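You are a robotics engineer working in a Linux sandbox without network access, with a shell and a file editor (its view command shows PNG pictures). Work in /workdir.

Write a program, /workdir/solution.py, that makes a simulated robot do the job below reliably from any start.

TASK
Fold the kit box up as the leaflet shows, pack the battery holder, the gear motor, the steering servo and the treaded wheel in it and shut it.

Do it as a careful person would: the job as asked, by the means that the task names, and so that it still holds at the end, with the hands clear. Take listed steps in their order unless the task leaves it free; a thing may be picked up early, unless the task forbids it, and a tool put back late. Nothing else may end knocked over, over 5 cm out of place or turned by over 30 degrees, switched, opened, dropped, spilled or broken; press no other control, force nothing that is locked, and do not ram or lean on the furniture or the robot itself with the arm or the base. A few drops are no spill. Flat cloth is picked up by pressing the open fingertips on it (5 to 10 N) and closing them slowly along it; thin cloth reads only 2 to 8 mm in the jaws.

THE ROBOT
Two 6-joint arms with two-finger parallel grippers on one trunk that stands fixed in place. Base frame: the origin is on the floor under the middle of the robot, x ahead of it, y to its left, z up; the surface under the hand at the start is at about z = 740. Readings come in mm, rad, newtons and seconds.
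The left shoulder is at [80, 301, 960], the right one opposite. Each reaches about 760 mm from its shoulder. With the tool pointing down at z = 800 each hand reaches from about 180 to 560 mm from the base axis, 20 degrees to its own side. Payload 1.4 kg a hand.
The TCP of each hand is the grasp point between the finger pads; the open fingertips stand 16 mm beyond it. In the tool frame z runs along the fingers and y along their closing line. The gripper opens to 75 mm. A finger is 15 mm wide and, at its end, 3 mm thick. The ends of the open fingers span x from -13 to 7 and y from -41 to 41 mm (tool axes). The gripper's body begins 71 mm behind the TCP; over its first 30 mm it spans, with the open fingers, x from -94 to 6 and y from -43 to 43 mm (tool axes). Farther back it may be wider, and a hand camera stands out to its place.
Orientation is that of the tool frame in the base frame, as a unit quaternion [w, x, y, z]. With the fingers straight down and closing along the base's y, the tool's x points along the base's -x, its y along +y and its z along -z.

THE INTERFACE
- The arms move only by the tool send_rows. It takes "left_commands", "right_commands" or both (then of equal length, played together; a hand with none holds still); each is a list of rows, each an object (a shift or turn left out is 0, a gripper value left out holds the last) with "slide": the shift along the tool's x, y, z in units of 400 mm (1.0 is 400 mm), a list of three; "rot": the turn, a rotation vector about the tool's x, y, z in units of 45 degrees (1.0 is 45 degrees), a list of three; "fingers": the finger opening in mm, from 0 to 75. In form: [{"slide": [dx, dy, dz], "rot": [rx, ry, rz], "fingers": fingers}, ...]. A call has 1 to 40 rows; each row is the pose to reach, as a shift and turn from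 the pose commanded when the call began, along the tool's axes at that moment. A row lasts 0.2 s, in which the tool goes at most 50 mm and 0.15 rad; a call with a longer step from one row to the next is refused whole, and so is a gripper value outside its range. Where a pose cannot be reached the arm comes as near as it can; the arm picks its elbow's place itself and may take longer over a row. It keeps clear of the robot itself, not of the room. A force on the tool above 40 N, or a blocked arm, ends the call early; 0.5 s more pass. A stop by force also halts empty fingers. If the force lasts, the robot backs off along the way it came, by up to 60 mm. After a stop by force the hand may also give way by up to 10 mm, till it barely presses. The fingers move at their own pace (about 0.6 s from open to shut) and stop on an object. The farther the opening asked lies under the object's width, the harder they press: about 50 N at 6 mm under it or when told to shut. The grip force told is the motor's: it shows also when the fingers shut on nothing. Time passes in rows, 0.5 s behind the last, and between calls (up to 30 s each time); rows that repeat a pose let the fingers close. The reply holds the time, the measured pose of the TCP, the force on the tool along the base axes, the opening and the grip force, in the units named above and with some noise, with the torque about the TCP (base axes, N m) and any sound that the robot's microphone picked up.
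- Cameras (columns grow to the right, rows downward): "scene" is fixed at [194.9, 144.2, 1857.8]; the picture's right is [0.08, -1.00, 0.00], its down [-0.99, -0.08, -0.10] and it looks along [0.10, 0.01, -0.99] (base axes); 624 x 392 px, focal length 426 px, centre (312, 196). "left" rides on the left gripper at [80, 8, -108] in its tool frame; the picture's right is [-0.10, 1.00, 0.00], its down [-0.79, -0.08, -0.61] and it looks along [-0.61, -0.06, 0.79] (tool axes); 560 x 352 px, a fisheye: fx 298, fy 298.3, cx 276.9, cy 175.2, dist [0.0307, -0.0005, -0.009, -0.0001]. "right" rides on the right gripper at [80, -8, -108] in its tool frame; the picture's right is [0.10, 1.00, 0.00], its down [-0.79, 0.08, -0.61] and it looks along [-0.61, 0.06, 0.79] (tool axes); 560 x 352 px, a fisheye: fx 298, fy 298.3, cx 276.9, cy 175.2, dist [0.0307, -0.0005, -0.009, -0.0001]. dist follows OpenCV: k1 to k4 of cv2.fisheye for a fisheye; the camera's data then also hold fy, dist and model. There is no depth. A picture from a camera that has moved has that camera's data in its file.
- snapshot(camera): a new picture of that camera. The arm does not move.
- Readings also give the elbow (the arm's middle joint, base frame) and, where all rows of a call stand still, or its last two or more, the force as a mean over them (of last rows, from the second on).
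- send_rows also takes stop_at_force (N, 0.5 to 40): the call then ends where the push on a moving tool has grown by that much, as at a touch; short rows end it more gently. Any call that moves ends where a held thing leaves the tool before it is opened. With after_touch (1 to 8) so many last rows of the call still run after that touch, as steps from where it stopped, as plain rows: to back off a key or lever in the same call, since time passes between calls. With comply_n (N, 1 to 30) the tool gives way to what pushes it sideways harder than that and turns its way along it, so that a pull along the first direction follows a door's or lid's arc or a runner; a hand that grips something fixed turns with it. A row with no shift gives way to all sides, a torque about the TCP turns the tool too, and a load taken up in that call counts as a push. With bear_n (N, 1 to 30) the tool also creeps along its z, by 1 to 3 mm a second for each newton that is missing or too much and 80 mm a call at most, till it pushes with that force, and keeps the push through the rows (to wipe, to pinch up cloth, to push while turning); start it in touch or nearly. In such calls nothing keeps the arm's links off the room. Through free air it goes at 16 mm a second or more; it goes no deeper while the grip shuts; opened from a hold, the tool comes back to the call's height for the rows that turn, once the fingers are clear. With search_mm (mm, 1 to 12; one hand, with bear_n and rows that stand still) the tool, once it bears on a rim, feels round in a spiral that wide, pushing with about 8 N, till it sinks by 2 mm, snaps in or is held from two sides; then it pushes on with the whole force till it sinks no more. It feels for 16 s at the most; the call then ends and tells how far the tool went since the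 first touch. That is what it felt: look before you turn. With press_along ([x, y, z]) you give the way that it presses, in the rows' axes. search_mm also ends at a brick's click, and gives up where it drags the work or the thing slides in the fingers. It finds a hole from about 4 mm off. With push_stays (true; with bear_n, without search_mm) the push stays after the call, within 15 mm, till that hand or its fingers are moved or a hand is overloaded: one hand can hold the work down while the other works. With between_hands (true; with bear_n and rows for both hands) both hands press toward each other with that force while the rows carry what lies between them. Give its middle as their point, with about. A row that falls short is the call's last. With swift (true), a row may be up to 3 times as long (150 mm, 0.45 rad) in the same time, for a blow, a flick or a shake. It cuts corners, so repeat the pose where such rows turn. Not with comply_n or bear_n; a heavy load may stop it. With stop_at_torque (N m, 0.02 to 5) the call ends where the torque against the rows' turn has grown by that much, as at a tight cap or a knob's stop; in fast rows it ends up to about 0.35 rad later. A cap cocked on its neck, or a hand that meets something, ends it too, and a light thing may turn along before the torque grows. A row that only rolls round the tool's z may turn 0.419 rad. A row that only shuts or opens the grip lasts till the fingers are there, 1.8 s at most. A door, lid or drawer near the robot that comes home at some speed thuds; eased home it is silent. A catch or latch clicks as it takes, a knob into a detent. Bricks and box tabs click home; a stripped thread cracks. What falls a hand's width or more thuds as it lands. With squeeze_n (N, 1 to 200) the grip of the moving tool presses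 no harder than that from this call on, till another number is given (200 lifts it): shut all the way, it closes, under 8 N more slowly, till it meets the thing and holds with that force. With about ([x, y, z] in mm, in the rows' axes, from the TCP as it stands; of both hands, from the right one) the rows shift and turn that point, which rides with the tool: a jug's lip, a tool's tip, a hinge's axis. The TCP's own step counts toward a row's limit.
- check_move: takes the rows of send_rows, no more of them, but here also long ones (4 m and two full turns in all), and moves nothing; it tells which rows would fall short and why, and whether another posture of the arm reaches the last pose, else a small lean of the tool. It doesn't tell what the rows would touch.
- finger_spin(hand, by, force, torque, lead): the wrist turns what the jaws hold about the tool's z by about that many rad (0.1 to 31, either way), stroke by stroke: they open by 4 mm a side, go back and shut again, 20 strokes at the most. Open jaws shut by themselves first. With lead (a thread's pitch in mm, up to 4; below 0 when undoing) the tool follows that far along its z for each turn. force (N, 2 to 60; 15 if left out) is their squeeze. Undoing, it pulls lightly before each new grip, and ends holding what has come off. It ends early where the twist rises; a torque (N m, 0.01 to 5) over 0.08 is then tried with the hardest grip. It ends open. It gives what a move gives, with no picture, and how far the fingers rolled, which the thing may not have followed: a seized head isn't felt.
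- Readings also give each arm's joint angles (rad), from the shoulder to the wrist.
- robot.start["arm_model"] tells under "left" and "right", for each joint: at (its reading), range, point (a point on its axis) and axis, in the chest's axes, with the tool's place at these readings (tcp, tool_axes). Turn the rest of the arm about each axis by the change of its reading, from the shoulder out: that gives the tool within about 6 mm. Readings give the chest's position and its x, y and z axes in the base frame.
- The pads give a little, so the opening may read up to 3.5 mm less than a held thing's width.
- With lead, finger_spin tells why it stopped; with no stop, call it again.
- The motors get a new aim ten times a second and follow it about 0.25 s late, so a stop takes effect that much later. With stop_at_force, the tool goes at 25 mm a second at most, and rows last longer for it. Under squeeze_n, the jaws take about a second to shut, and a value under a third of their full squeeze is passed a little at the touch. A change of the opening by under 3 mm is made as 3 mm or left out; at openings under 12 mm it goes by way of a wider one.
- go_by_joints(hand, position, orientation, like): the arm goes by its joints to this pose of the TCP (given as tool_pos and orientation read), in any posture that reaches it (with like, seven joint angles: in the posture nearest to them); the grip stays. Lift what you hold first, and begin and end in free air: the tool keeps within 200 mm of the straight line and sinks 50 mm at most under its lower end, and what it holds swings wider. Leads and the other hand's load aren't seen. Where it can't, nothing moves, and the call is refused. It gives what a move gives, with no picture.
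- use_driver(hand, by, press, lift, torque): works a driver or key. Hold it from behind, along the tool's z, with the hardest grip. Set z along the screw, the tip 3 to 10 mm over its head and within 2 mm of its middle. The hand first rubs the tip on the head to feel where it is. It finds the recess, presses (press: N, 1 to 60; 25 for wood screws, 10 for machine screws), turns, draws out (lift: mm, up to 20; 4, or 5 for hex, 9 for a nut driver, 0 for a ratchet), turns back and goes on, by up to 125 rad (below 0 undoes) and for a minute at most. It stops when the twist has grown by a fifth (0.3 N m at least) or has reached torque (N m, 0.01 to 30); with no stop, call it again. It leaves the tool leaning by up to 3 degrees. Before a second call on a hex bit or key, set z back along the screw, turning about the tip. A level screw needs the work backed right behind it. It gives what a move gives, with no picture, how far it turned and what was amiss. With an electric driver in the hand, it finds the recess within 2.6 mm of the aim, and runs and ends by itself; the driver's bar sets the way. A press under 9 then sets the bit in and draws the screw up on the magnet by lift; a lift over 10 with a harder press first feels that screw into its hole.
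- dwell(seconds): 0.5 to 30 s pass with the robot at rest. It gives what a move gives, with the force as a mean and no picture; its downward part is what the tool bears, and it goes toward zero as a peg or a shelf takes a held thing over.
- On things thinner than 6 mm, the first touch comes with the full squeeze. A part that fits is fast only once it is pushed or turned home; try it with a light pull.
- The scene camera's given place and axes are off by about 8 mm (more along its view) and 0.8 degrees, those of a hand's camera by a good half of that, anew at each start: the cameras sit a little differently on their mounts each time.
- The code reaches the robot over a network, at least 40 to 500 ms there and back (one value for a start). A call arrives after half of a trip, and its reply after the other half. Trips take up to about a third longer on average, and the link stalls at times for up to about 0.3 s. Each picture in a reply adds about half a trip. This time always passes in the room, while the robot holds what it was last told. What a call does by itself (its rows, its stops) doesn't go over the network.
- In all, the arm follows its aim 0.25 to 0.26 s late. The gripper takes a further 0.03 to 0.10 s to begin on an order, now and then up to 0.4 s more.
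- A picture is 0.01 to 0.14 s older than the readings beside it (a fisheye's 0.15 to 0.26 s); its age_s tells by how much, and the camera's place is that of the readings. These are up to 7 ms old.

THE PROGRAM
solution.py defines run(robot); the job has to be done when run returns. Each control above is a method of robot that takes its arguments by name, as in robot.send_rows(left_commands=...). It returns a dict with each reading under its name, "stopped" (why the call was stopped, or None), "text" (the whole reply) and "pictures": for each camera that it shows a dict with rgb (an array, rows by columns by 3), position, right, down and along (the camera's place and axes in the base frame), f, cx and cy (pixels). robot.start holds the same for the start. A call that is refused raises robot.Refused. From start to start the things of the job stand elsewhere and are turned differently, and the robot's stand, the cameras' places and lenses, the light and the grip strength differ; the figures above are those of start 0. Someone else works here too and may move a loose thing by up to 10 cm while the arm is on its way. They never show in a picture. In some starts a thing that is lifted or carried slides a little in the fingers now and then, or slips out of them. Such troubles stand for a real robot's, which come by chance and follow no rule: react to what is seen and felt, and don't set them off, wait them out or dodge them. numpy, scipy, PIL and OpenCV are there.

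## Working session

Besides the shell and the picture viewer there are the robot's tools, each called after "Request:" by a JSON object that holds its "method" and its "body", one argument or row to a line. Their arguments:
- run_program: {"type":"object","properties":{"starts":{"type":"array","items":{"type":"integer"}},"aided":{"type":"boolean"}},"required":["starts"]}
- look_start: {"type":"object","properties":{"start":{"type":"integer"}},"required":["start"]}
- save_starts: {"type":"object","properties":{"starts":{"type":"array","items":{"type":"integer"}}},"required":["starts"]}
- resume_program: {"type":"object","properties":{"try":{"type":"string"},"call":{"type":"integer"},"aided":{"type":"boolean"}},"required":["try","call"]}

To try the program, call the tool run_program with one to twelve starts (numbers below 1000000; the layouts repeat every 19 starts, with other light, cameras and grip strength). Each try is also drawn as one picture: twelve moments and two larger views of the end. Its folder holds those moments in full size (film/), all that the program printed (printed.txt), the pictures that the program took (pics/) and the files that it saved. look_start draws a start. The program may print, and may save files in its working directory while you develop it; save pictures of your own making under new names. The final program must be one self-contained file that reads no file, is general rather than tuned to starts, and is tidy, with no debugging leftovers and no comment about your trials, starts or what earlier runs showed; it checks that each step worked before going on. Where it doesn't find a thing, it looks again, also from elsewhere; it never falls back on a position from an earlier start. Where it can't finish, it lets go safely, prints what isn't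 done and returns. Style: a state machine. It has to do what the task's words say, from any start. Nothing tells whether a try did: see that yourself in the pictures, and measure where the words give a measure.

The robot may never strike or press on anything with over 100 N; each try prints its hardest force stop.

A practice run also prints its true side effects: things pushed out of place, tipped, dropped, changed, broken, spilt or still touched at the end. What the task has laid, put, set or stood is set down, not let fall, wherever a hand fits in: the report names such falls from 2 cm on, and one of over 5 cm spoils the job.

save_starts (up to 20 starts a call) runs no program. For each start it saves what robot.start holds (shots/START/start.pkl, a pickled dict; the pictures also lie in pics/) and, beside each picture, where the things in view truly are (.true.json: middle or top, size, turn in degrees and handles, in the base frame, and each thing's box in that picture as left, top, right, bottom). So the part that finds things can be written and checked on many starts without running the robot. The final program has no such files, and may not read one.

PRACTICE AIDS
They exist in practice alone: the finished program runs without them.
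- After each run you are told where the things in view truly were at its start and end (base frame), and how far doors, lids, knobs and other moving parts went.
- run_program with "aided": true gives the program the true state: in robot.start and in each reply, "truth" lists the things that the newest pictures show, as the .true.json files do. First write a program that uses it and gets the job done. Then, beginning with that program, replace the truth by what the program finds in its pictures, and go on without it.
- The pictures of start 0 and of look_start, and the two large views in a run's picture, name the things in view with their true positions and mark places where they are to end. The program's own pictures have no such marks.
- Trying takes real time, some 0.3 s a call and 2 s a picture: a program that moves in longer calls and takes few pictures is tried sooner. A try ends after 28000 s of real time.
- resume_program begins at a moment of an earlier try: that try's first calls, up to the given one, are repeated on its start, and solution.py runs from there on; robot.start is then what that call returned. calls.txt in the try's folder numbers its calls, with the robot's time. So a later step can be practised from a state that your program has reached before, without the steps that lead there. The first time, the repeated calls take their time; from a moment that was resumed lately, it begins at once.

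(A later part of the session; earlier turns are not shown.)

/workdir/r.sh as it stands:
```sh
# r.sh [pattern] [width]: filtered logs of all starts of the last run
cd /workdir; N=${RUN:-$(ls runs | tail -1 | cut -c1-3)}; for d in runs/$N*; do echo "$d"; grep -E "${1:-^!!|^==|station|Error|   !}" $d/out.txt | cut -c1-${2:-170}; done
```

Request:
{"method": "run_program", "body": {
  "starts": [56,58,61,62,64,66,67,69,70,72],
  "aided": true
}}

```text
start 56: the program ran to its end; ended at 1328 s after 506 calls; force stops 0; side effects: none; picture: runs/106_start56/film.png
truly, at the start (base frame, mm): kit box middle [513.0, 57.0, 741.0], turned 15.0 degrees; battery holder middle [694.0, -358.0, 749.0], turned 42.0 degrees; kit box inside top [513.0, 58.0, 743.0], turned 15.0 degrees; gear motor middle [471.0, 306.0, 752.0], turned 48.0 degrees; steering servo middle [614.0, 319.0, 749.0], turned 90.0 degrees; treaded wheel middle [297.0, -175.0, 749.0], turned 145.0 degrees; kit box lid flap middle [434.0, 348.0, 741.0], turned to 0.0 degrees (shut 90.0, open 0.0); kit box left lid wing middle [362.0, 232.0, 741.0], turned to 0.0 degrees (shut 90.0, open 0.0); kit box lid middle [459.0, 256.0, 741.0], turned to 0.0 degrees (shut 90.0, open 0.0); kit box right lid wing middle [555.0, 285.0, 741.0], turned to 0.0 degrees (shut 90.0, open 0.0)
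truly, at the end (base frame, mm): kit box inside top [393.0, -110.0, 743.0], turned 2.0 degrees; steering servo middle [351.0, -75.0, 752.0], turned 4.0 degrees; kit box wall top middle [396.0, -190.0, 790.0], turned to 80.2 degrees (shut 90.0, open 0.0); kit box front wall middle [397.0, -193.0, 766.0], turned to 89.5 degrees (shut 90.0, open 0.0); kit box lid flap middle [396.0, -182.0, 763.0], turned to 84.8 degrees (shut 90.0, open 0.0); kit box left side middle [307.0, -115.0, 766.0], turned to 89.7 degrees (shut 90.0, open 0.0); kit box left lid wing middle [315.0, -110.0, 768.0], turned to 101.5 degrees (shut 90.0, open 0.0); kit box lid middle [393.0, -104.0, 786.0], turned to 94.9 degrees (shut 90.0, open 0.0); kit box right side middle [480.0, -108.0, 766.0], turned to 89.7 degrees (shut 90.0, open 0.0); kit box back wall middle [390.0, -29.0, 766.0], turned to 87.6 degrees (shut 90.0, open 0.0)
truly, parts that move: kit box lid flap turns from 90 (shut) to 0 (open) degrees: 0 at the start, 0 to 109.4 on the way, 84.8 at the end; kit box left lid wing turns from 90 (shut) to 0 (open) degrees: 0 at the start, 0 to 172 on the way, 101.5 at the end; kit box lid turns from 90 (shut) to 0 (open) degrees: 0 at the start, -0.5 to 94.9 on the way, 94.9 at the end; kit box right lid wing turns from 90 (shut) to 0 (open) degrees: 0 at the start, 0 to 172 on the way, 101.6 at the end; kit box left front ear turns from 90 (shut) to 0 (open) degrees: -0 at the start, -41.4 to 165.6 on the way, 89.6 at the end; kit box left back ear turns from 90 (shut) to 0 (open) degrees: 0 at the start, -41.9 to 164.4 on the way, 89.9 at the end; kit box back wall turns from 90 (shut) to 0 (open) degrees: -0 at the start, -5.5 to 90.6 on the way, 87.6 at the end; kit box left side turns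 from 90 (shut) to 0 (open) degrees: -0 at the start, -0 to 152.2 on the way, 89.7 at the end
The box is folded, packed and shut.

start 58: the program ran to its end; ended at 1323 s after 502 calls; force stops 0; side effects: none; picture: runs/106_start58/film.png
truly, at the start (base frame, mm): kit box middle [306.0, -58.0, 741.0], turned 33.0 degrees; battery holder middle [518.0, -86.0, 749.0], turned -89.0 degrees; kit box inside top [305.0, -56.0, 743.0], turned 33.0 degrees; gear motor middle [324.0, 287.0, 749.0], turned 41.0 degrees; steering servo middle [413.0, 170.0, 749.0], turned 109.0 degrees; treaded wheel middle [225.0, -349.0, 749.0], turned 178.0 degrees; kit box front wall middle [364.0, -146.0, 741.0], turned to -0.0 degrees (shut 90.0, open 0.0); kit box wall top middle [379.0, -169.0, 741.0], turned to -0.0 degrees (shut 90.0, open 0.0); kit box left side middle [214.0, -119.0, 741.0], turned to 0.0 degrees (shut 90.0, open 0.0); kit box left front ear middle [273.0, -208.0, 741.0], turned to -0.0 degrees (shut 90.0, open 0.0); kit box inner wall middle [394.0, -191.0, 741.0], turned to -0.0 degrees (shut 90.0, open 0.0); kit box right side middle [398.0, 3.0, 741.0], turned to 0.0 degrees (shut 90.0, open 0.0); kit box right front ear middle [457.0, -87.0, 741.0], turned to -0.0 degrees (shut 90.0, open 0.0); kit box back wall middle [248.0, 30.0, 741.0], turned to -0.0 degrees (shut 90.0, open 0.0); kit box left back ear middle [156.0, -31.0, 741.0], turned to 0.0 degrees (shut 90.0, open 0.0); kit box lid middle [192.0, 114.0, 741.0], turned to -0.0 degrees (shut 90.0, open 0.0)
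truly, at the end (base frame, mm): kit box middle [397.0, -106.0, 741.0], turned 6.0 degrees; battery holder middle [429.0, -139.0, 752.0], turned -174.0 degrees; kit box inside top [397.0, -104.0, 743.0], turned 6.0 degrees; gear motor middle [230.0, 124.0, 749.0], turned -46.0 degrees; steering servo middle [351.0, 382.0, 749.0], turned -163.0 degrees; treaded wheel middle [259.0, -403.0, 749.0], turned 169.0 degrees; kit box wall top middle [404.0, -184.0, 790.0], turned to 80.3 degrees (shut 90.0, open 0.0); kit box inner wall middle [404.0, -181.0, 767.0], turned to 98.8 degrees (shut 90.0, open 0.0); kit box front wall middle [405.0, -188.0, 766.0], turned to 89.5 degrees (shut 90.0, open 0.0); kit box left side middle [310.0, -115.0, 766.0], turned to 88.7 degrees (shut 90.0, open 0.0); kit box left front ear middle [347.0, -190.0, 766.0], turned to 89.9 degrees (shut 90.0, open 0.0); kit box left back ear middle [330.0, -36.0, 766.0], turned to 94.1 degrees (shut 90.0, open 0.0); kit box right side middle [483.0, -98.0, 766.0], turned to 88.7 degrees (shut 90.0, open 0.0); kit box right back ear middle [449.0, -24.0, 766.0], turned to 92.9 degrees (shut 90.0, open 0.0); kit box back wall middle [387.0, -6.0, 757.0], turned to 39.6 degrees (shut 90.0, open 0.0); kit box left lid wing middle [303.0, 54.0, 837.0], turned to 102.5 degrees (shut 90.0, open 0.0)
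truly, parts that move: kit box front wall turns from 90 (shut) to 0 (open) degrees: -0 at the start, -0.1 to 90.8 on the way, 89.5 at the end; kit box wall top turns from 90 (shut) to 0 (open) degrees: -0 at the start, -0 to 97.9 on the way, 80.3 at the end; kit box left side turns from 90 (shut) to 0 (open) degrees: 0 at the start, 0 to 158.5 on the way, 88.7 at the end; kit box left front ear turns from 90 (shut) to 0 (open) degrees: -0 at the start, -70.5 to 166.2 on the way, 89.9 at the end; kit box inner wall turns from 90 (shut) to 0 (open) degrees: -0 at the start, -0.1 to 113.7 on the way, 98.8 at the end; kit box right side turns from 90 (shut) to 0 (open) degrees: 0 at the start, 0 to 154.8 on the way, 88.7 at the end; kit box right front ear turns from 90 (shut) to 0 (open) degrees: -0 at the start, -58.6 to 163 on the way, 89.9 at the end; kit box back wall turns from 90 (shut) to 0 (open) degrees: -0 at the start, -5 to 90.6 on the way, 39.6 at the end

start 61: the program ran to its end; ended at 1168 s after 438 calls; force stops 0; side effects: none; picture: runs/106_start61/film.png
truly, at the start (base frame, mm): kit box middle [373.0, -151.0, 741.0], turned -11.0 degrees; battery holder middle [637.0, -412.0, 749.0], turned 123.0 degrees; kit box inside top [373.0, -150.0, 743.0], turned -11.0 degrees; gear motor middle [601.0, -103.0, 749.0], turned 98.0 degrees; steering servo middle [600.0, 260.0, 749.0], turned 34.0 degrees; treaded wheel middle [394.0, -480.0, 749.0], turned -176.0 degrees; kit box wall top middle [347.0, -282.0, 741.0], turned to -0.0 degrees (shut 90.0, open 0.0); kit box front wall middle [352.0, -255.0, 741.0], turned to -0.0 degrees (shut 90.0, open 0.0); kit box inner wall middle [342.0, -308.0, 741.0], turned to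 0.0 degrees (shut 90.0, open 0.0); kit box left front ear middle [244.0, -235.0, 741.0], turned to -0.0 degrees (shut 90.0, open 0.0); kit box right front ear middle [461.0, -278.0, 741.0], turned to -0.0 degrees (shut 90.0, open 0.0); kit box left side middle [264.0, -130.0, 741.0], turned to 0.0 degrees (shut 90.0, open 0.0); kit box right side middle [481.0, -172.0, 741.0], turned to 0.0 degrees (shut 90.0, open 0.0); kit box lid flap middle [431.0, 145.0, 741.0], turned to 0.0 degrees (shut 90.0, open 0.0); kit box back wall middle [393.0, -47.0, 741.0], turned to -0.0 degrees (shut 90.0, open 0.0); kit box left back ear middle [285.0, -27.0, 741.0], turned to 0.0 degrees (shut 90.0, open 0.0)
truly, at the end (base frame, mm): kit box middle [396.0, -109.0, 741.0], turned 5.0 degrees; kit box inside top [396.0, -107.0, 743.0], turned 5.0 degrees; steering servo middle [352.0, -72.0, 752.0], turned 4.0 degrees; kit box wall top middle [403.0, -187.0, 790.0], turned to 80.5 degrees (shut 90.0, open 0.0); kit box front wall middle [403.0, -191.0, 766.0], turned to 89.5 degrees (shut 90.0, open 0.0); kit box inner wall middle [402.0, -184.0, 767.0], turned to 98.6 degrees (shut 90.0, open 0.0); kit box lid flap middle [402.0, -179.0, 763.0], turned to 84.8 degrees (shut 90.0, open 0.0); kit box left side middle [310.0, -116.0, 766.0], turned to 89.7 degrees (shut 90.0, open 0.0); kit box left lid wing middle [318.0, -111.0, 768.0], turned to 102.1 degrees (shut 90.0, open 0.0); kit box lid middle [396.0, -102.0, 786.0], turned to 94.9 degrees (shut 90.0, open 0.0); kit box right side middle [482.0, -102.0, 766.0], turned to 89.7 degrees (shut 90.0, open 0.0); kit box back wall middle [389.0, -27.0, 766.0], turned to 87.6 degrees (shut 90.0, open 0.0)
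truly, parts that move: kit box wall top turns from 90 (shut) to 0 (open) degrees: -0 at the start, -0 to 105.6 on the way, 80.5 at the end; kit box front wall turns from 90 (shut) to 0 (open) degrees: -0 at the start, -0.1 to 90.8 on the way, 89.5 at the end; kit box inner wall turns from 90 (shut) to 0 (open) degrees: 0 at the start, -0.1 to 112.8 on the way, 98.6 at the end; kit box left front ear turns from 90 (shut) to 0 (open) degrees: -0 at the start, -59.2 to 166.4 on the way, 89.6 at the end; kit box right front ear turns from 90 (shut) to 0 (open) degrees: -0 at the start, -55.7 to 163.5 on the way, 89.6 at the end; kit box left side turns from 90 (shut) to 0 (open) degrees: 0 at the start, 0 to 155.9 on the way, 89.7 at the end; kit box right side turns from 90 (shut) to 0 (open) degrees: 0 at the start, 0 to 153.9 on the way, 89.7 at the end; kit box lid flap turns from 90 (shut) to 0 (open) degrees: 0 at the start, 0 to 112.5 on the way, 84.8 at the end
The box is folded, packed and shut.

start 62: the program ran to its end; ended at 1318 s after 523 calls; force stops 1, the hardest at 40 N; side effects: none; picture: runs/106_start62/film.png
truly, at the start (base frame, mm): kit box middle [409.0, -2.0, 742.0], turned -179.0 degrees; battery holder middle [398.0, -366.0, 749.0], turned 170.0 degrees; kit box inside top [409.0, -4.0, 743.0], turned -179.0 degrees; gear motor middle [461.0, 406.0, 749.0], turned -178.0 degrees; steering servo middle [490.0, 295.0, 749.0], turned -8.0 degrees; treaded wheel middle [624.0, -322.0, 749.0], turned 85.0 degrees; kit box right lid wing middle [311.0, -213.0, 741.0], turned to 0.0 degrees (shut 90.0, open 0.0); kit box lid middle [411.0, -208.0, 741.0], turned to 0.1 degrees (shut 90.0, open 0.0); kit box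 right back ear middle [299.0, -109.0, 742.0], turned to -0.0 degrees (shut 90.0, open 0.0); kit box back wall middle [410.0, -108.0, 742.0], turned to -0.1 degrees (shut 90.0, open 0.0); kit box lid flap middle [412.0, -304.0, 741.0], turned to -0.0 degrees (shut 90.0, open 0.0); kit box right front ear middle [297.0, 104.0, 742.0], turned to 0.0 degrees (shut 90.0, open 0.0); kit box wall top middle [407.0, 131.0, 742.0], turned to 0.0 degrees (shut 90.0, open 0.0); kit box left lid wing middle [512.0, -210.0, 741.0], turned to 0.0 degrees (shut 90.0, open 0.0); kit box front wall middle [407.0, 104.0, 742.0], turned to 0.0 degrees (shut 90.0, open 0.0); kit box inner wall middle [407.0, 158.0, 742.0], turned to 0.0 degrees (shut 90.0, open 0.0)
truly, at the end (base frame, mm): kit box middle [392.0, 98.0, 741.0], turned 174.0 degrees; kit box inside top [392.0, 97.0, 743.0], turned 174.0 degrees; kit box wall top middle [400.0, 176.0, 790.0], turned to 80.3 degrees (shut 90.0, open 0.0); kit box front wall middle [400.0, 180.0, 766.0], turned to 89.5 degrees (shut 90.0, open 0.0); kit box inner wall middle [400.0, 173.0, 767.0], turned to 98.8 degrees (shut 90.0, open 0.0); kit box lid flap middle [399.0, 168.0, 763.0], turned to 84.8 degrees (shut 90.0, open 0.0); kit box right side middle [306.0, 107.0, 766.0], turned to 89.7 degrees (shut 90.0, open 0.0); kit box right lid wing middle [313.0, 102.0, 768.0], turned to 101.4 degrees (shut 90.0, open 0.0); kit box lid middle [391.0, 91.0, 786.0], turned to 94.9 degrees (shut 90.0, open 0.0); kit box right back ear middle [324.0, 27.0, 766.0], turned to 89.8 degrees (shut 90.0, open 0.0); kit box left side middle [478.0, 89.0, 766.0], turned to 89.9 degrees (shut 90.0, open 0.0); kit box back wall middle [383.0, 16.0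, 766.0], turned to 87.6 degrees (shut 90.0, open 0.0)
truly, parts that move: kit box right lid wing turns from 90 (shut) to 0 (open) degrees: 0 at the start, 0 to 172 on the way, 101.4 at the end; kit box lid turns from 90 (shut) to 0 (open) degrees: 0.1 at the start, -1.1 to 94.9 on the way, 94.9 at the end; kit box right back ear turns from 90 (shut) to 0 (open) degrees: -0 at the start, -37 to 164.9 on the way, 89.8 at the end; kit box back wall turns from 90 (shut) to 0 (open) degrees: -0.1 at the start, -5.8 to 90.5 on the way, 87.6 at the end; kit box lid flap turns from 90 (shut) to 0 (open) degrees: -0 at the start, -0 to 118.5 on the way, 84.8 at the end; kit box right front ear turns from 90 (shut) to 0 (open) degrees: 0 at the start, -36.5 to 166 on the way, 89.6 at the end; kit box wall top turns from 90 (shut) to 0 (open) degrees: 0 at the start, 0 to 99.1 on the way, 80.3 at the end; kit box left lid wing turns from 90 (shut) to 0 (open) degrees: 0 at the start, 0 to 172 on the way, 101.8 at the end
The box is folded, packed and shut.

start 64: the program ran to its end; ended at 1055 s after 408 calls; force stops 0; side effects: none; picture: runs/106_start64/film.png
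truly, at the start (base frame, mm): kit box middle [386.0, -74.0, 741.0], turned 17.0 degrees; battery holder middle [578.0, -62.0, 749.0], turned -168.0 degrees; kit box inside top [386.0, -72.0, 743.0], turned 17.0 degrees; gear motor middle [306.0, 424.0, 749.0], turned 121.0 degrees; steering servo middle [638.0, 294.0, 749.0], turned -3.0 degrees; treaded wheel middle [590.0, -221.0, 749.0], turned 167.0 degrees; kit box right lid wing middle [423.0, 156.0, 741.0], turned to 0.0 degrees (shut 90.0, open 0.0); kit box lid flap middle [300.0, 216.0, 741.0], turned to 0.0 degrees (shut 90.0, open 0.0); kit box lid middle [328.0, 124.0, 741.0], turned to 0.0 degrees (shut 90.0, open 0.0); kit box right back ear middle [462.0, 59.0, 741.0], turned to 0.0 degrees (shut 90.0, open 0.0); kit box left side middle [280.0, -105.0, 741.0], turned to 0.0 degrees (shut 90.0, open 0.0); kit box left back ear middle [251.0, -4.0, 741.0], turned to 0.0 degrees (shut 90.0, open 0.0); kit box back wall middle [356.0, 28.0, 741.0], turned to -0.0 degrees (shut 90.0, open 0.0); kit box left lid wing middle [230.0, 98.0, 741.0], turned to 0.0 degrees (shut 90.0, open 0.0); kit box left front ear middle [311.0, -208.0, 741.0], turned to -0.0 degrees (shut 90.0, open 0.0); kit box front wall middle [417.0, -175.0, 741.0], turned to -0.0 degrees (shut 90.0, open 0.0)
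truly, at the end (base frame, mm): kit box middle [391.0, -102.0, 741.0], turned 3.0 degrees; kit box inside top [391.0, -100.0, 743.0], turned 3.0 degrees; steering servo middle [347.0, -61.0, 752.0], turned 4.0 degrees; kit box wall top middle [396.0, -180.0, 790.0], turned to 79.7 degrees (shut 90.0, open 0.0); kit box front wall middle [396.0, -183.0, 766.0], turned to 89.5 degrees (shut 90.0, open 0.0); kit box lid flap middle [395.0, -172.0, 763.0], turned to 84.8 degrees (shut 90.0, open 0.0); kit box left side middle [305.0, -106.0, 766.0], turned to 89.7 degrees (shut 90.0, open 0.0); kit box left lid wing middle [313.0, -101.0, 768.0], turned to 101.8 degrees (shut 90.0, open 0.0); kit box lid middle [391.0, -95.0, 786.0], turned to 94.9 degrees (shut 90.0, open 0.0); kit box right side middle [478.0, -97.0, 766.0], turned to 89.7 degrees (shut 90.0, open 0.0); kit box back wall middle [387.0, -19.0, 766.0], turned to 87.6 degrees (shut 90.0, open 0.0)
truly, parts that move: kit box right lid wing turns from 90 (shut) to 0 (open) degrees: 0 at the start, 0 to 172 on the way, 101.7 at the end; kit box lid flap turns from 90 (shut) to 0 (open) degrees: 0 at the start, 0 to 108.3 on the way, 84.8 at the end; kit box lid turns from 90 (shut) to 0 (open) degrees: 0 at the start, -0.5 to 94.9 on the way, 94.9 at the end; kit box right back ear turns from 90 (shut) to 0 (open) degrees: 0 at the start, -57.7 to 162.6 on the way, 89.8 at the end; kit box left side turns from 90 (shut) to 0 (open) degrees: 0 at the start, 0 to 155.1 on the way, 89.7 at the end; kit box left back ear turns from 90 (shut) to 0 (open) degrees: 0 at the start, -51.1 to 164.4 on the way, 89.8 at the end; kit box back wall turns from 90 (shut) to 0 (open) degrees: -0 at the start, -5 to 90.6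 on the way, 87.6 at the end; kit box left lid wing turns from 90 (shut) to 0 (open) degrees: 0 at the start, 0 to 172 on the way, 101.8 at the end
The box is folded, packed and shut.

start 66: the program ran to its end; ended at 1043 s after 439 calls; force stops 0; side effects: none; picture: runs/106_start66/film.png
truly, at the start (base frame, mm): kit box middle [418.0, -112.0, 742.0], turned 1.0 degrees; battery holder middle [367.0, -378.0, 749.0], turned 114.0 degrees; kit box inside top [418.0, -110.0, 743.0], turned 1.0 degrees; gear motor middle [481.0, 283.0, 749.0], turned 23.0 degrees; steering servo middle [623.0, 207.0, 749.0], turned 88.0 degrees; treaded wheel middle [544.0, -383.0, 749.0], turned -37.0 degrees; kit box left lid wing middle [314.0, 96.0, 741.0], turned to 0.0 degrees (shut 90.0, open 0.0); kit box lid middle [415.0, 94.0, 741.0], turned to 0.1 degrees (shut 90.0, open 0.0); kit box left back ear middle [306.0, -9.0, 742.0], turned to -0.0 degrees (shut 90.0, open 0.0); kit box back wall middle [416.0, -6.0, 742.0], turned to -0.1 degrees (shut 90.0, open 0.0); kit box lid flap middle [413.0, 190.0, 741.0], turned to -0.0 degrees (shut 90.0, open 0.0); kit box left front ear middle [310.0, -221.0, 742.0], turned to 0.0 degrees (shut 90.0, open 0.0); kit box front wall middle [420.0, -218.0, 742.0], turned to 0.0 degrees (shut 90.0, open 0.0); kit box wall top middle [421.0, -245.0, 742.0], turned to 0.0 degrees (shut 90.0, open 0.0); kit box right lid wing middle [515.0, 99.0, 741.0], turned to 0.0 degrees (shut 90.0, open 0.0); kit box inner wall middle [422.0, -272.0, 742.0], turned to 0.0 degrees (shut 90.0, open 0.0)
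truly, at the end (base frame, mm): kit box inside top [392.0, -103.0, 743.0], turned 4.0 degrees; steering servo middle [351.0, -68.0, 752.0], turned -175.0 degrees; treaded wheel middle [357.0, -135.0, 752.0], turned -19.0 degrees; kit box wall top middle [397.0, -183.0, 790.0], turned to 80.7 degrees (shut 90.0, open 0.0); kit box front wall middle [397.0, -186.0, 766.0], turned to 89.5 degrees (shut 90.0, open 0.0); kit box inner wall middle [397.0, -179.0, 767.0], turned to 98.4 degrees (shut 90.0, open 0.0); kit box lid flap middle [397.0, -175.0, 763.0], turned to 84.7 degrees (shut 90.0, open 0.0); kit box left side middle [306.0, -110.0, 766.0], turned to 89.7 degrees (shut 90.0, open 0.0); kit box left lid wing middle [314.0, -105.0, 768.0], turned to 101.7 degrees (shut 90.0, open 0.0); kit box lid middle [392.0, -98.0, 786.0], turned to 94.9 degrees (shut 90.0, open 0.0); kit box right lid wing middle [470.0, -95.0, 768.0], turned to 101.8 degrees (shut 90.0, open 0.0); kit box right side middle [479.0, -99.0, 766.0], turned to 89.7 degrees (shut 90.0, open 0.0); kit box back wall middle [387.0, -22.0, 766.0], turned to 87.6 degrees (shut 90.0, open 0.0); kit box right back ear middle [447.0, -23.0, 766.0], turned to 89.8 degrees (shut 90.0, open 0.0)
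truly, parts that move: kit box left lid wing turns from 90 (shut) to 0 (open) degrees: 0 at the start, 0 to 172 on the way, 101.7 at the end; kit box lid turns from 90 (shut) to 0 (open) degrees: 0.1 at the start, -0.6 to 94.9 on the way, 94.9 at the end; kit box left back ear turns from 90 (shut) to 0 (open) degrees: -0 at the start, -45.5 to 163.8 on the way, 89.7 at the end; kit box back wall turns from 90 (shut) to 0 (open) degrees: -0.1 at the start, -4.9 to 90.6 on the way, 87.6 at the end; kit box lid flap turns from 90 (shut) to 0 (open) degrees: -0 at the start, -0 to 109.9 on the way, 84.7 at the end; kit box left front ear turns from 90 (shut) to 0 (open) degrees: 0 at the start, -45.1 to 165.6 on the way, 89.6 at the end; kit box front wall turns from 90 (shut) to 0 (open) degrees: 0 at the start, -0.1 to 90.8 on the way, 89.5 at the end; kit box wall top turns from 90 (shut) to 0 (open) degrees: 0 at the start, 0 to 102.1 on the way, 80.7 at the end
The box is folded, packed and shut.

start 67: the program ran to its end; ended at 1236 s after 501 calls; force stops 0; side effects: none; picture: runs/106_start67/film.png
truly, at the start (base frame, mm): kit box middle [446.0, 37.0, 741.0], turned -24.0 degrees; battery holder middle [640.0, -201.0, 749.0], turned 88.0 degrees; kit box inside top [446.0, 39.0, 743.0], turned -24.0 degrees; gear motor middle [403.0, 413.0, 749.0], turned 2.0 degrees; steering servo middle [606.0, 405.0, 749.0], turned -2.0 degrees; treaded wheel middle [363.0, -279.0, 749.0], turned 70.0 degrees; kit box left front ear middle [301.0, -17.0, 741.0], turned to -0.0 degrees (shut 90.0, open 0.0); kit box inner wall middle [381.0, -109.0, 741.0], turned to 0.0 degrees (shut 90.0, open 0.0); kit box wall top middle [392.0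, -85.0, 741.0], turned to -0.0 degrees (shut 90.0, open 0.0); kit box front wall middle [403.0, -60.0, 741.0], turned to -0.0 degrees (shut 90.0, open 0.0); kit box left side middle [344.0, 82.0, 741.0], turned to 0.0 degrees (shut 90.0, open 0.0); kit box left back ear middle [387.0, 178.0, 741.0], turned to 0.0 degrees (shut 90.0, open 0.0); kit box left lid wing middle [438.0, 269.0, 741.0], turned to 0.0 degrees (shut 90.0, open 0.0); kit box right front ear middle [503.0, -106.0, 741.0], turned to -0.0 degrees (shut 90.0, open 0.0); kit box back wall middle [488.0, 134.0, 741.0], turned to -0.0 degrees (shut 90.0, open 0.0); kit box right side middle [547.0, -8.0, 741.0], turned to 0.0 degrees (shut 90.0, open 0.0)
truly, at the end (base frame, mm): kit box inside top [391.0, -108.0, 743.0], turned 2.0 degrees; steering servo middle [355.0, -71.0, 752.0], turned 2.0 degrees; kit box wall top middle [394.0, -189.0, 791.0], turned to 73.1 degrees (shut 90.0, open 0.0); kit box front wall middle [394.0, -192.0, 766.0], turned to 89.7 degrees (shut 90.0, open 0.0); kit box inner wall middle [394.0, -185.0, 768.0], turned to 105.8 degrees (shut 90.0, open 0.0); kit box lid flap middle [394.0, -180.0, 763.0], turned to 84.8 degrees (shut 90.0, open 0.0); kit box left side middle [305.0, -114.0, 766.0], turned to 89.7 degrees (shut 90.0, open 0.0); kit box left lid wing middle [313.0, -109.0, 768.0], turned to 101.9 degrees (shut 90.0, open 0.0); kit box lid middle [391.0, -103.0, 786.0], turned to 94.8 degrees (shut 90.0, open 0.0); kit box right side middle [478.0, -107.0, 766.0], turned to 89.7 degrees (shut 90.0, open 0.0); kit box back wall middle [388.0, -28.0, 766.0], turned to 87.6 degrees (shut 90.0, open 0.0)
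truly, parts that move: kit box left front ear turns from 90 (shut) to 0 (open) degrees: -0 at the start, -42.6 to 166.5 on the way, 89.6 at the end; kit box inner wall turns from 90 (shut) to 0 (open) degrees: 0 at the start, -0.1 to 116.4 on the way, 105.8 at the end; kit box wall top turns from 90 (shut) to 0 (open) degrees: -0 at the start, -0 to 97.7 on the way, 73.1 at the end; kit box front wall turns from 90 (shut) to 0 (open) degrees: -0 at the start, -0.1 to 90.8 on the way, 89.7 at the end; kit box left side turns from 90 (shut) to 0 (open) degrees: 0 at the start, 0 to 152.6 on the way, 89.7 at the end; kit box left back ear turns from 90 (shut) to 0 (open) degrees: 0 at the start, -43 to 163.9 on the way, 90 at the end; kit box left lid wing turns from 90 (shut) to 0 (open) degrees: 0 at the start, 0 to 172 on the way, 101.9 at the end; kit box right front ear turns from 90 (shut) to 0 (open) degrees: -0 at the start, -42.5 to 162.9 on the way, 89.9 at the end
The box is folded, packed and shut.

start 69: the program ran to its end; ended at 1119 s after 445 calls; force stops 0; side effects: none; picture: runs/106_start69/film.png
truly, at the start (base frame, mm): kit box middle [337.0, -42.0, 741.0], turned 18.0 degrees; battery holder middle [459.0, -412.0, 749.0], turned 19.0 degrees; kit box inside top [336.0, -41.0, 743.0], turned 18.0 degrees; gear motor middle [417.0, 288.0, 749.0], turned 4.0 degrees; steering servo middle [457.0, 182.0, 749.0], turned 153.0 degrees; treaded wheel middle [284.0, -417.0, 749.0], turned 36.0 degrees; kit box back wall middle [304.0, 58.0, 741.0], turned to -0.0 degrees (shut 90.0, open 0.0); kit box lid middle [273.0, 154.0, 741.0], turned to -0.0 degrees (shut 90.0, open 0.0); kit box right back ear middle [409.0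, 92.0, 741.0], turned to 0.0 degrees (shut 90.0, open 0.0); kit box right lid wing middle [368.0, 188.0, 741.0], turned to 0.0 degrees (shut 90.0, open 0.0); kit box left back ear middle [199.0, 24.0, 741.0], turned to 0.0 degrees (shut 90.0, open 0.0); kit box left lid wing middle [176.0, 126.0, 741.0], turned to 0.0 degrees (shut 90.0, open 0.0); kit box right side middle [442.0, -8.0, 741.0], turned to 0.0 degrees (shut 90.0, open 0.0); kit box lid flap middle [243.0, 245.0, 741.0], turned to 0.0 degrees (shut 90.0, open 0.0); kit box left side middle [232.0, -76.0, 741.0], turned to 0.0 degrees (shut 90.0, open 0.0); kit box left front ear middle [265.0, -179.0, 741.0], turned to -0.0 degrees (shut 90.0, open 0.0)
truly, at the end (base frame, mm): kit box inside top [394.0, -100.0, 743.0], turned 1.0 degrees; steering servo middle [354.0, -68.0, 752.0], turned -178.0 degrees; kit box wall top middle [395.0, -180.0, 790.0], turned to 79.9 degrees (shut 90.0, open 0.0); kit box front wall middle [396.0, -183.0, 766.0], turned to 89.5 degrees (shut 90.0, open 0.0); kit box inner wall middle [395.0, -176.0, 767.0], turned to 99.3 degrees (shut 90.0, open 0.0); kit box lid flap middle [395.0, -172.0, 763.0], turned to 84.7 degrees (shut 90.0, open 0.0); kit box left side middle [307.0, -104.0, 766.0], turned to 89.7 degrees (shut 90.0, open 0.0); kit box left lid wing middle [315.0, -99.0, 768.0], turned to 101.9 degrees (shut 90.0, open 0.0); kit box lid middle [393.0, -95.0, 786.0], turned to 94.9 degrees (shut 90.0, open 0.0); kit box right lid wing middle [472.0, -95.0, 768.0], turned to 101.7 degrees (shut 90.0, open 0.0); kit box right side middle [480.0, -100.0, 766.0], turned to 89.7 degrees (shut 90.0, open 0.0); kit box back wall middle [392.0, -19.0, 766.0],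 turned to 87.6 degrees (shut 90.0, open 0.0)
truly, parts that move: kit box back wall turns from 90 (shut) to 0 (open) degrees: -0 at the start, -3.9 to 90.6 on the way, 87.6 at the end; kit box lid turns from 90 (shut) to 0 (open) degrees: -0 at the start, -0.5 to 94.9 on the way, 94.9 at the end; kit box right back ear turns from 90 (shut) to 0 (open) degrees: 0 at the start, -54.3 to 160 on the way, 89.8 at the end; kit box right lid wing turns from 90 (shut) to 0 (open) degrees: 0 at the start, 0 to 172 on the way, 101.7 at the end; kit box left back ear turns from 90 (shut) to 0 (open) degrees: 0 at the start, -59.6 to 164.6 on the way, 89.8 at the end; kit box left lid wing turns from 90 (shut) to 0 (open) degrees: 0 at the start, 0 to 172 on the way, 101.9 at the end; kit box right side turns from 90 (shut) to 0 (open) degrees: 0 at the start, 0 to 153.5 on the way, 89.7 at the end; kit box lid flap turns from 90 (shut) to 0 (open) degrees: 0 at the start, 0 to 109.2 on the way, 84.7 at the end
The box is folded, packed and shut.

start 70: the program ran to its end; ended at 1121 s after 456 calls; force stops 0; side effects: none; picture: runs/106_start70/film.png
truly, at the start (base frame, mm): kit box middle [307.0, -70.0, 741.0], turned 5.0 degrees; battery holder middle [505.0, -280.0, 749.0], turned 95.0 degrees; kit box inside top [306.0, -68.0, 743.0], turned 5.0 degrees; gear motor middle [423.0, 422.0, 749.0], turned 116.0 degrees; steering servo middle [307.0, 381.0, 749.0], turned 22.0 degrees; treaded wheel middle [506.0, -183.0, 749.0], turned -101.0 degrees; kit box lid middle [289.0, 136.0, 741.0], turned to 0.0 degrees (shut 90.0, open 0.0); kit box front wall middle [315.0, -175.0, 741.0], turned to -0.0 degrees (shut 90.0, open 0.0);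 kit box right lid wing middle [389.0, 147.0, 741.0], turned to 0.0 degrees (shut 90.0, open 0.0); kit box back wall middle [298.0, 35.0, 741.0], turned to -0.0 degrees (shut 90.0, open 0.0); kit box wall top middle [318.0, -203.0, 741.0], turned to -0.0 degrees (shut 90.0, open 0.0); kit box left side middle [196.0, -79.0, 741.0], turned to 0.0 degrees (shut 90.0, open 0.0); kit box lid flap middle [281.0, 231.0, 741.0], turned to 0.0 degrees (shut 90.0, open 0.0); kit box right side middle [417.0, -61.0, 741.0], turned to 0.0 degrees (shut 90.0, open 0.0); kit box inner wall middle [320.0, -229.0, 741.0], turned to 0.0 degrees (shut 90.0, open 0.0); kit box left lid wing middle [189.0, 130.0, 741.0], turned to 0.0 degrees (shut 90.0, open 0.0)
truly, at the end (base frame, mm): kit box inside top [382.0, -99.0, 743.0], turned 6.0 degrees; steering servo middle [345.0, -63.0, 752.0], turned 8.0 degrees; kit box wall top middle [390.0, -179.0, 790.0], turned to 79.3 degrees (shut 90.0, open 0.0); kit box front wall middle [391.0, -182.0, 766.0], turned to 89.5 degrees (shut 90.0, open 0.0); kit box inner wall middle [390.0, -175.0, 767.0], turned to 99.8 degrees (shut 90.0, open 0.0); kit box lid flap middle [389.0, -170.0, 763.0], turned to 84.7 degrees (shut 90.0, open 0.0); kit box left side middle [296.0, -109.0, 766.0], turned to 89.7 degrees (shut 90.0, open 0.0); kit box left lid wing middle [304.0, -104.0, 768.0], turned to 101.4 degrees (shut 90.0, open 0.0); kit box lid middle [381.0, -93.0, 786.0], turned to 94.9 degrees (shut 90.0, open 0.0); kit box right lid wing middle [460.0, -88.0, 768.0], turned to 101.5 degrees (shut 90.0, open 0.0); kit box right side middle [468.0, -92.0, 766.0], turned to 89.7 degrees (shut 90.0, open 0.0); kit box back wall middle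 [374.0, -18.0, 766.0], turned to 87.6 degrees (shut 90.0, open 0.0)
truly, parts that move: kit box lid turns from 90 (shut) to 0 (open) degrees: 0 at the start, -0.6 to 94.9 on the way, 94.9 at the end; kit box front wall turns from 90 (shut) to 0 (open) degrees: -0 at the start, -0.1 to 91 on the way, 89.5 at the end; kit box right lid wing turns from 90 (shut) to 0 (open) degrees: 0 at the start, 0 to 172 on the way, 101.5 at the end; kit box back wall turns from 90 (shut) to 0 (open) degrees: -0 at the start, -4.9 to 90.5 on the way, 87.6 at the end; kit box wall top turns from 90 (shut) to 0 (open) degrees: -0 at the start, -0 to 97.9 on the way, 79.3 at the end; kit box left side turns from 90 (shut) to 0 (open) degrees: 0 at the start, 0 to 150.6 on the way, 89.7 at the end; kit box lid flap turns from 90 (shut) to 0 (open) degrees: 0 at the start, 0 to 127.8 on the way, 84.7 at the end; kit box right side turns from 90 (shut) to 0 (open) degrees: 0 at the start, 0 to 143.8 on the way, 89.7 at the end
The box is folded, packed and shut.

start 72: the program ran to its end; ended at 1220 s after 497 calls; force stops 0; side effects: none; picture: runs/106_start72/film.png
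truly, at the start (base frame, mm): kit box middle [433.0, -92.0, 741.0], turned 1.0 degrees; battery holder middle [367.0, -353.0, 749.0], turned 80.0 degrees; kit box inside top [433.0, -90.0, 743.0], turned 1.0 degrees; gear motor middle [383.0, 347.0, 749.0], turned 145.0 degrees; steering servo middle [647.0, 94.0, 749.0], turned 30.0 degrees; treaded wheel middle [714.0, -365.0, 749.0], turned 68.0 degrees; kit box left front ear middle [324.0, -201.0, 741.0], turned to -0.0 degrees (shut 90.0, open 0.0); kit box front wall middle [435.0, -197.0, 741.0], turned to -0.0 degrees (shut 90.0, open 0.0); kit box wall top middle [435.0, -225.0, 741.0], turned to -0.0 degrees (shut 90.0, open 0.0); kit box inner wall middle [436.0, -252.0, 741.0], turned to 0.0 degrees (shut 90.0, open 0.0); kit box left side middle [322.0, -94.0, 741.0], turned to 0.0 degrees (shut 90.0, open 0.0); kit box right front ear middle [545.0, -197.0, 741.0], turned to -0.0 degrees (shut 90.0, open 0.0); kit box left back ear middle [321.0, 12.0, 741.0], turned to 0.0 degrees (shut 90.0, open 0.0); kit box lid flap middle [428.0, 210.0, 741.0], turned to 0.0 degrees (shut 90.0, open 0.0); kit box right side middle [544.0, -90.0, 741.0], turned to 0.0 degrees (shut 90.0, open 0.0); kit box back wall middle [431.0, 14.0, 741.0], turned to -0.0 degrees (shut 90.0, open 0.0)
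truly, at the end (base frame, mm): kit box inside top [396.0, -103.0, 743.0], turned 2.0 degrees; steering servo middle [357.0, -66.0, 752.0], turned 4.0 degrees; kit box wall top middle [399.0, -183.0, 790.0], turned to 80.0 degrees (shut 90.0, open 0.0); kit box front wall middle [399.0, -186.0, 766.0], turned to 89.5 degrees (shut 90.0, open 0.0); kit box lid flap middle [398.0, -175.0, 763.0], turned to 84.8 degrees (shut 90.0, open 0.0); kit box left side middle [309.0, -108.0, 766.0], turned to 89.7 degrees (shut 90.0, open 0.0); kit box left lid wing middle [318.0, -103.0, 768.0], turned to 101.8 degrees (shut 90.0, open 0.0); kit box lid middle [396.0, -98.0, 786.0], turned to 94.9 degrees (shut 90.0, open 0.0); kit box right lid wing middle [474.0, -97.0, 768.0], turned to 101.7 degrees (shut 90.0, open 0.0); kit box right side middle [482.0, -102.0, 766.0], turned to 89.7 degrees (shut 90.0, open 0.0); kit box back wall middle [393.0, -22.0, 766.0], turned to 87.6 degrees (shut 90.0, open 0.0)
truly, parts that move: kit box left front ear turns from 90 (shut) to 0 (open) degrees: -0 at the start, -62.3 to 166.5 on the way, 89.6 at the end; kit box front wall turns from 90 (shut) to 0 (open) degrees: -0 at the start, -0.1 to 91 on the way, 89.5 at the end; kit box wall top turns from 90 (shut) to 0 (open) degrees: -0 at the start, -0 to 97.6 on the way, 80 at the end; kit box inner wall turns from 90 (shut) to 0 (open) degrees: 0 at the start, -0.4 to 112.9 on the way, 99.1 at the end; kit box left side turns from 90 (shut) to 0 (open) degrees: 0 at the start, 0 to 156.3 on the way, 89.7 at the end; kit box right front ear turns from 90 (shut) to 0 (open) degrees: -0 at the start, -41.8 to 161.9 on the way, 89.6 at the end; kit box left back ear turns from 90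 (shut) to 0 (open) degrees: 0 at the start, -62.2 to 164.2 on the way, 89.9 at the end; kit box lid flap turns from 90 (shut) to 0 (open) degrees: 0 at the start, 0 to 110 on the way, 84.8 at the end
The box is folded, packed and shut.
```

```bash
cd /workdir; sh r.sh "^!!|Error" 170; grep -n "part gear\|motor=" runs/106_start58/out.txt | cut -c1-160 | head -20; ls runs/106_start58/miss*
```

```text
runs/106_start56
!! TROUBLE fold_sides a move was cut short ['bring_to_station', 'move_aside', 'move_part', 'put_down'] 
runs/106_start58
!! TROUBLE pack the gear motor cannot be moved to a better place ['pack', 'pack_part', 'lay_aside'] 
!! TROUBLE pack the gear motor cannot be moved to a better place ['pack', 'pack_part', 'lay_aside'] 
!! TROUBLE pack the gear motor cannot be moved to a better place ['pack', 'pack_part', 'lay_aside'] 
!! TROUBLE pack the gear motor cannot be moved to a better place ['pack', 'pack_part', 'lay_aside'] 
!! TROUBLE pack the gear motor cannot be moved to a better place ['pack', 'pack_part', 'lay_aside'] 
!! TROUBLE pack the gear motor cannot be moved to a better place ['pack', 'pack_part', 'lay_aside'] 
runs/106_start61
runs/106_start62
!! TROUBLE fold_sides the battery holder is not where it was ['bring_to_station', 'lay_aside', 'move_aside', 'move_part'] 
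!! TROUBLE fold_front a move was cut short ['fold_front', 'held_at', 'roll_front', 'go'] 
runs/106_start64
runs/106_start66
runs/106_start67
!! TROUBLE fold_front the tabs do not click home ['fold_front', 'held_at', 'seat_tabs', 'check'] 
runs/106_start69
!! TROUBLE pack the battery holder is not where it was ['pack', 'pack_part', 'move_part', 'pick_up'] 
runs/106_start70
runs/106_start72
!! TROUBLE fold_sides a move was cut short ['bring_to_station', 'lay_aside', 'move_aside', 'move_part'] 
336:   part gear motor 326,286 moved 2,2,0 0 121 left (180, 0)
339:   part gear motor 326,286 moved 0,0,0 -0 121 left (180, 0)
343:*338 l put_down -144,243,30 e-2,2,-2 r0,0,-0 F0,-1,-0 o21/28 motor=229,124,768,-46,1
345:*340 l put_down -144,243,10 e-1,1,0 r0,0,-0 F2,-2,-3 o21/28 motor=230,124,750,-46,0ls: cannot access 'runs/106_start58/miss*': No such file or directory
```

```bash
cd /workdir; grep -n "== CP" runs/106_start58/out.txt | cut -c1-40; cat src/47_plan.py; cat dev/log.py | head -70
```

```text
86:== CP 80 fold_sides sag 0,-1,-1,1,-3,
161:== CP 156 fold_front_ears sag -1,0,-
193:== CP 190 fold_front sag 0,1,-1,1,-1
247:== CP 241 fold_back_ears sag -2,2,-1
278:== CP 272 fold_wings sag -1,1,1,-2,-
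348:== CP 342 fold_back sag 0,-3,1,-1,0,
368:== CP 361 pack sag 0,-1,0,1,1,-0 -2,
412:== CP 402 pack sag 1,0,-1,0,0,-0 -1,
437:== CP 425 pack sag 1,0,-1,1,1,1 1,0,
464:== CP 449 pack sag 1,0,0,0,2,1 -2,-2
489:== CP 472 pack sag 0,-1,0,0,1,0 -1,-
516:== CP 497 pack sag 1,-1,0,1,1,1 -1,-
# ---------------------------------------------------------------- finding room to work

class Rehearsal(Rig):
    """A copy of the rig on which every move simply comes true. It shows whether work has room with the box at a place."""

    def __init__(self, rig, place, caution):
        shared = {id(rig): self, id(rig.robot): None, id(rig.table): rig.table}
        self.__dict__ = deepcopy(rig.__dict__, shared)
        self.area = np.max([rig.box.moved(at).footprint for at in np.linspace(rig.box.place, place, 12)], 0)
        *self.box.origin[:2], self.box.yaw = place
        for arm in self.arms:
            arm.point = FINGERTIPS
            rest = arm.solve(*lookout(arm, *LOOKOUTS[0]))
            arm.halt(rest, rest)
            arm.sag = np.zeros(6)
        self.caution = caution

    def play(self):
        """Marks the area of the table where the hands come low."""
        for arm in self.arms:
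            for row in arm.rows:
                balls = arm.true_balls(row.aim, row.fingers)
                for i in np.flatnonzero(balls[:, 2] - RADII < TABLE_HEIGHT + 26):
                    cv2.circle(self.area, cells(balls[i]).round().astype(int).tolist(), round(RADII[i] / CELL), 1, -1)
            arm.sent, arm.rows = arm.last, []
            arm.q, arm.opening = arm.sent.aim, arm.sent.fingers

    def look(self, arm, *guesses):
        self.play()

    def check(self, holds, failure):
        pass


def rehearse(rig, place, works, caution):
    """The rig as it would be after these works with the box at this place, or None if they have no room."""
    with suppress(NoWay):
        rehearsal = Rehearsal(rig, place, caution)
        for work in works:
            work(rehearsal)
        return rehearsal


def apart(place, other):
    return norm((place - other) * [1, 1, 3])


def find_station(rig, works, best):
    """Rehearses as many of the works as have room together, with the box as near to the best place as may be."""
    box = rig.box
    best = vec(best[0], best[1] * box.mirror, best[2] if box.mirror > 0 else 180 - best[2])
    offsets = np.array(list(product(range(-60, 61, 12), range(-60, 81, 20), range(-18, 19, 6))))
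    places = [place for place in best + offsets[np.argsort(apart(offsets, 0))]
              if rig.table.support(box.moved(place).to_world(block(-60, 60, -130, 280))).min() > 8
              and rig.table.room(box.moved(place).rim).min() > 10]
    trials = [(box.place, 1)] * bool(apart(box.place, best) < 35) + [(at, c) for c in (2, 1) for at in places[:70]]
    for chosen, (place, caution) in product((works, works[:1]), trials):
        if rehearsal := rehearse(rig, place, chosen, caution):
            return rehearsal, chosen
    raise NoWay('there is no room to work on the box')


def bring_to_station(rig, coming):
    """Clears the parts out of the way of the coming steps and slides the box to where the next ones have room."""
    box, plans = rig.box, []
    for station, group in groupby((step for step in coming if step.station), lambda step: step.station):
        plans.append(find_station(plans[-1][0] if plans else rig, [step.work for step in group], station))
    area, goal, works = np.max([rehearsal.area for rehearsal, _ in plans], 0), plans[0][0].box.place, plans[0][1]
    say('station', ints(goal), len(works))
    for kind in KINDS:
        rig.check(kind.name in rig.parts, 'the %s is not to be seen' % kind.name)
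    for kind, _ in loose_parts(rig):
        part = rig.parts[kind.name]
        if distance_to(area, top_of(kind, part)).min() < 8:
            lay_aside(rig, kind, area)
        elif not any(grips(rig, kind, part, True)):
            move_aside(rig, kind, area)
    lag = vec(0, 0, 3)
    for tries in range(7):
        if apart(goal, box.place) < 18 + 4 * tries and rehearse(rig, box.place, works, 1 - tries / 6):
            return
        way = (goal - box.place) * min(1, 190 / (apart(goal, box.place) + 1))
        aim = drag(rig, box.place + way + np.clip(way, -lag, lag))
        lag = np.minimum(abs(aim - box.place), [20, 20, 6])
    raise Trouble('the box does not slide to its place')



# ======== DEV ONLY
import pickle, sys, traceback, base64, zlib, io
np.set_printoptions(suppress=True, precision=1, linewidth=170)
OUT = open('out.txt', 'w'); TRUE = {}; SHOWN = {}; DEV = dict(n=0, look=0)
def say(*a): print(*a, file=OUT, flush=True)
def ints(v): return ','.join('%.0f' % x for x in np.ravel(v)).replace('-0,', '0,')
TN = {'left side': 'side-', 'right side': 'side+', 'left front ear': 'front ear-', 'right front ear': 'front ear+', 'left back ear': 'back ear-', 'right back ear': 'back ear+', 'front wall': 'front', 'wall top': 'top', 'inner wall': 'inner', 'back wall': 'back', 'lid': 'lid', 'lid flap': 'flap', 'left lid wing': 'wing-', 'right lid wing': 'wing+'}
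def short(n): return n.replace('front ear', 'fe').replace('back ear', 'be').replace('side', 's').replace('wing', 'w')
def note_truth(r):
    T = r.get('truth', [])
    for t in T:
        if t['name'] == 'kit box': TRUE['box'] = np.array([*t['centre'], t['yaw'], t['tilt']])
    for t in T:
        if 'now' in t:
            n = TN[t['name'][8:]]
            if abs(TRUE.get('box', [0] * 4)[3]) > 90: n = n.translate(str.maketrans('+-', '-+'))
            TRUE[n] = np.array([t['now']])
        elif not t['name'].startswith('kit'): TRUE[t['name'].split()[1]] = np.array([*t['centre'], t['yaw'], t['tilt']])
def changes():
    o = []
    for k, v in TRUE.items():
        if np.abs(v - SHOWN.get(k, 0)).max() > 1.6: SHOWN[k] = v; o.append(short(k) + '=' + ints(v))
    return ' '.join(sorted(o))
def caller():
    f = sys._getframe(2)
    while f.f_code.co_name in ('go', 'play', '__init__', 'look', 'dlook', 'dplay', 'settle', 'arrive'): f = f.f_back
    return f.f_code.co_name
class Proxy:
    def __init__(s, r): s.r = r; s.start = r.start; s.Refused = r.Refused; note_truth(r.start)
    def __getattr__(s, n):
        def f(**k):
            try: r = getattr(s.r, n)(**k)
            except s.Refused as e: say('   ! refused', n, str(e)[:200]); raise
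            DEV['n'] += 1; note_truth(r); DEV['reply'] = r
            if n != 'snapshot':
                extra = [l for l in r['text'].split('\n') if l and not l.startswith(('left_', 'right_', 'chest', 'time', 'stops so')) and 'allow a turn' not in l]
                if extra or r.get('stopped'): say('   !', n, re.sub(r'\(the readings.*|; the commanded.*', '', str(extra))[:200])
            return r
        return f
_play, _look = Rig.play, Rig.learn
def dplay(rig, **k):
    arms = [a for a in rig.arms if a.rows]
    try: return _play(rig, **k)
    finally:
        c = changes()
        for a in arms:
            tip, R = a.pose(); t0, R0 = a.pose(a.sent.aim); p, Q = a.chain.forward(a.q)[:2]
            J = a.chain.jacobian(a.q, p + Q @ a.point)[:3].T / STIFFNESS[:, None]
            F = rig.box.axes.T @ np.linalg.lstsq(J / FRICTION_LAG[:, None], (a.sent.command - a.q - a.sent.lag * a.friction - a.sag) / FRICTION_LAG, rcond=None)[0]
            say('%s%d' % ('*' if c else '#', DEV['n']), a.name[0], caller(), ints(t0), 'e' + ints(tip - t0), 'r' + ints(unrot(R @ R0.T)), 'F' + ints(-rig.box.axes.T @ DEV['reply'][a.name + '_ft_force']), 'o%.0f' % a.opening + ('/%.0f' % DEV['reply'][a.name + '_finger_force']).replace('/0', '').replace('/-0', ''), c); c = ''
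def overlay(view, fit, tag):
    im = view.rgb[..., ::-1].copy(); im[view.hidden > 0, 0] = 110; view.p, view.R = fit.p, fit.R
    for u in view.project(folded(fit.angles, RIM + UP * 1.5)): cv2.circle(im, tuple(np.clip(u * 8, -1e4, 1e4).astype(int).tolist()), 4, (0, 255, 0), -1, shift=3)
    if view.k is not None: im = np.ascontiguousarray(im[::-1, ::-1])
    cv2.imwrite('look%03d%s.png' % (DEV['n'], tag), im)
def dlook(rig, view, *g, **k):
    arm = view.arm; t0, R0 = arm.pose(view.q); DEV['look'] += 1; rig.seen = None; big = [n for n, d in rig.box.doubt.items() if d > 4]
    if 'DRY' not in globals() and caller() != 'take_stock':
        f = io.BytesIO(); rgb = view.rgb; view.rgb = None; [view.__dict__.pop(n, 0) for n in ('card', 'solid')]
        Pk(f).dump((rig, view, g, cv2.imencode('.png', rgb)[1].tobytes(), dict(TRUE), caller())); view.rgb = rgb; open('L%03d.pkl' % DEV['n'], 'wb').write(zlib.compress(f.getvalue(), 1))
    try: return _look(rig, view, *g, **k)
    finally:
        if rig.seen:
            view, fit = rig.seen; rig.seen = None; overlay(view, fit, arm.name[0] + (str(DEV['look']) if caller() == 'take_stock' else '')); t, R = arm.pose(view.q); b = rig.box
            say('L%d' % DEV['n'], arm.name[0], caller(), '%d/%.2f/%.0f' % (fit.agreeing, fit.share, fit.cost), 'd' + ints(t - t0), 'r' + ints(unrot(R @ R0.T)), 'boxerr' + ints(np.r_[b.origin[:2], b.yaw] - TRUE['box'][[0, 1, 3]]) if 'box' in TRUE else 'box' + ints([*b.origin[:2], b.yaw]),
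                *['%s %.0f~%.0f(%s)' % (short(n), fit.angles[n], d, ints(TRUE.get(n, []))) for n, d in fit.doubt.items() if n in big or abs(fit.angles[n] - TRUE.get(n, fit.angles[n])) > 4])
_fp = find_part
def find_part(c, kind, near=None, within=np.inf, base=TABLE_HEIGHT):
    p = _fp(c, kind, near, within, base)
```

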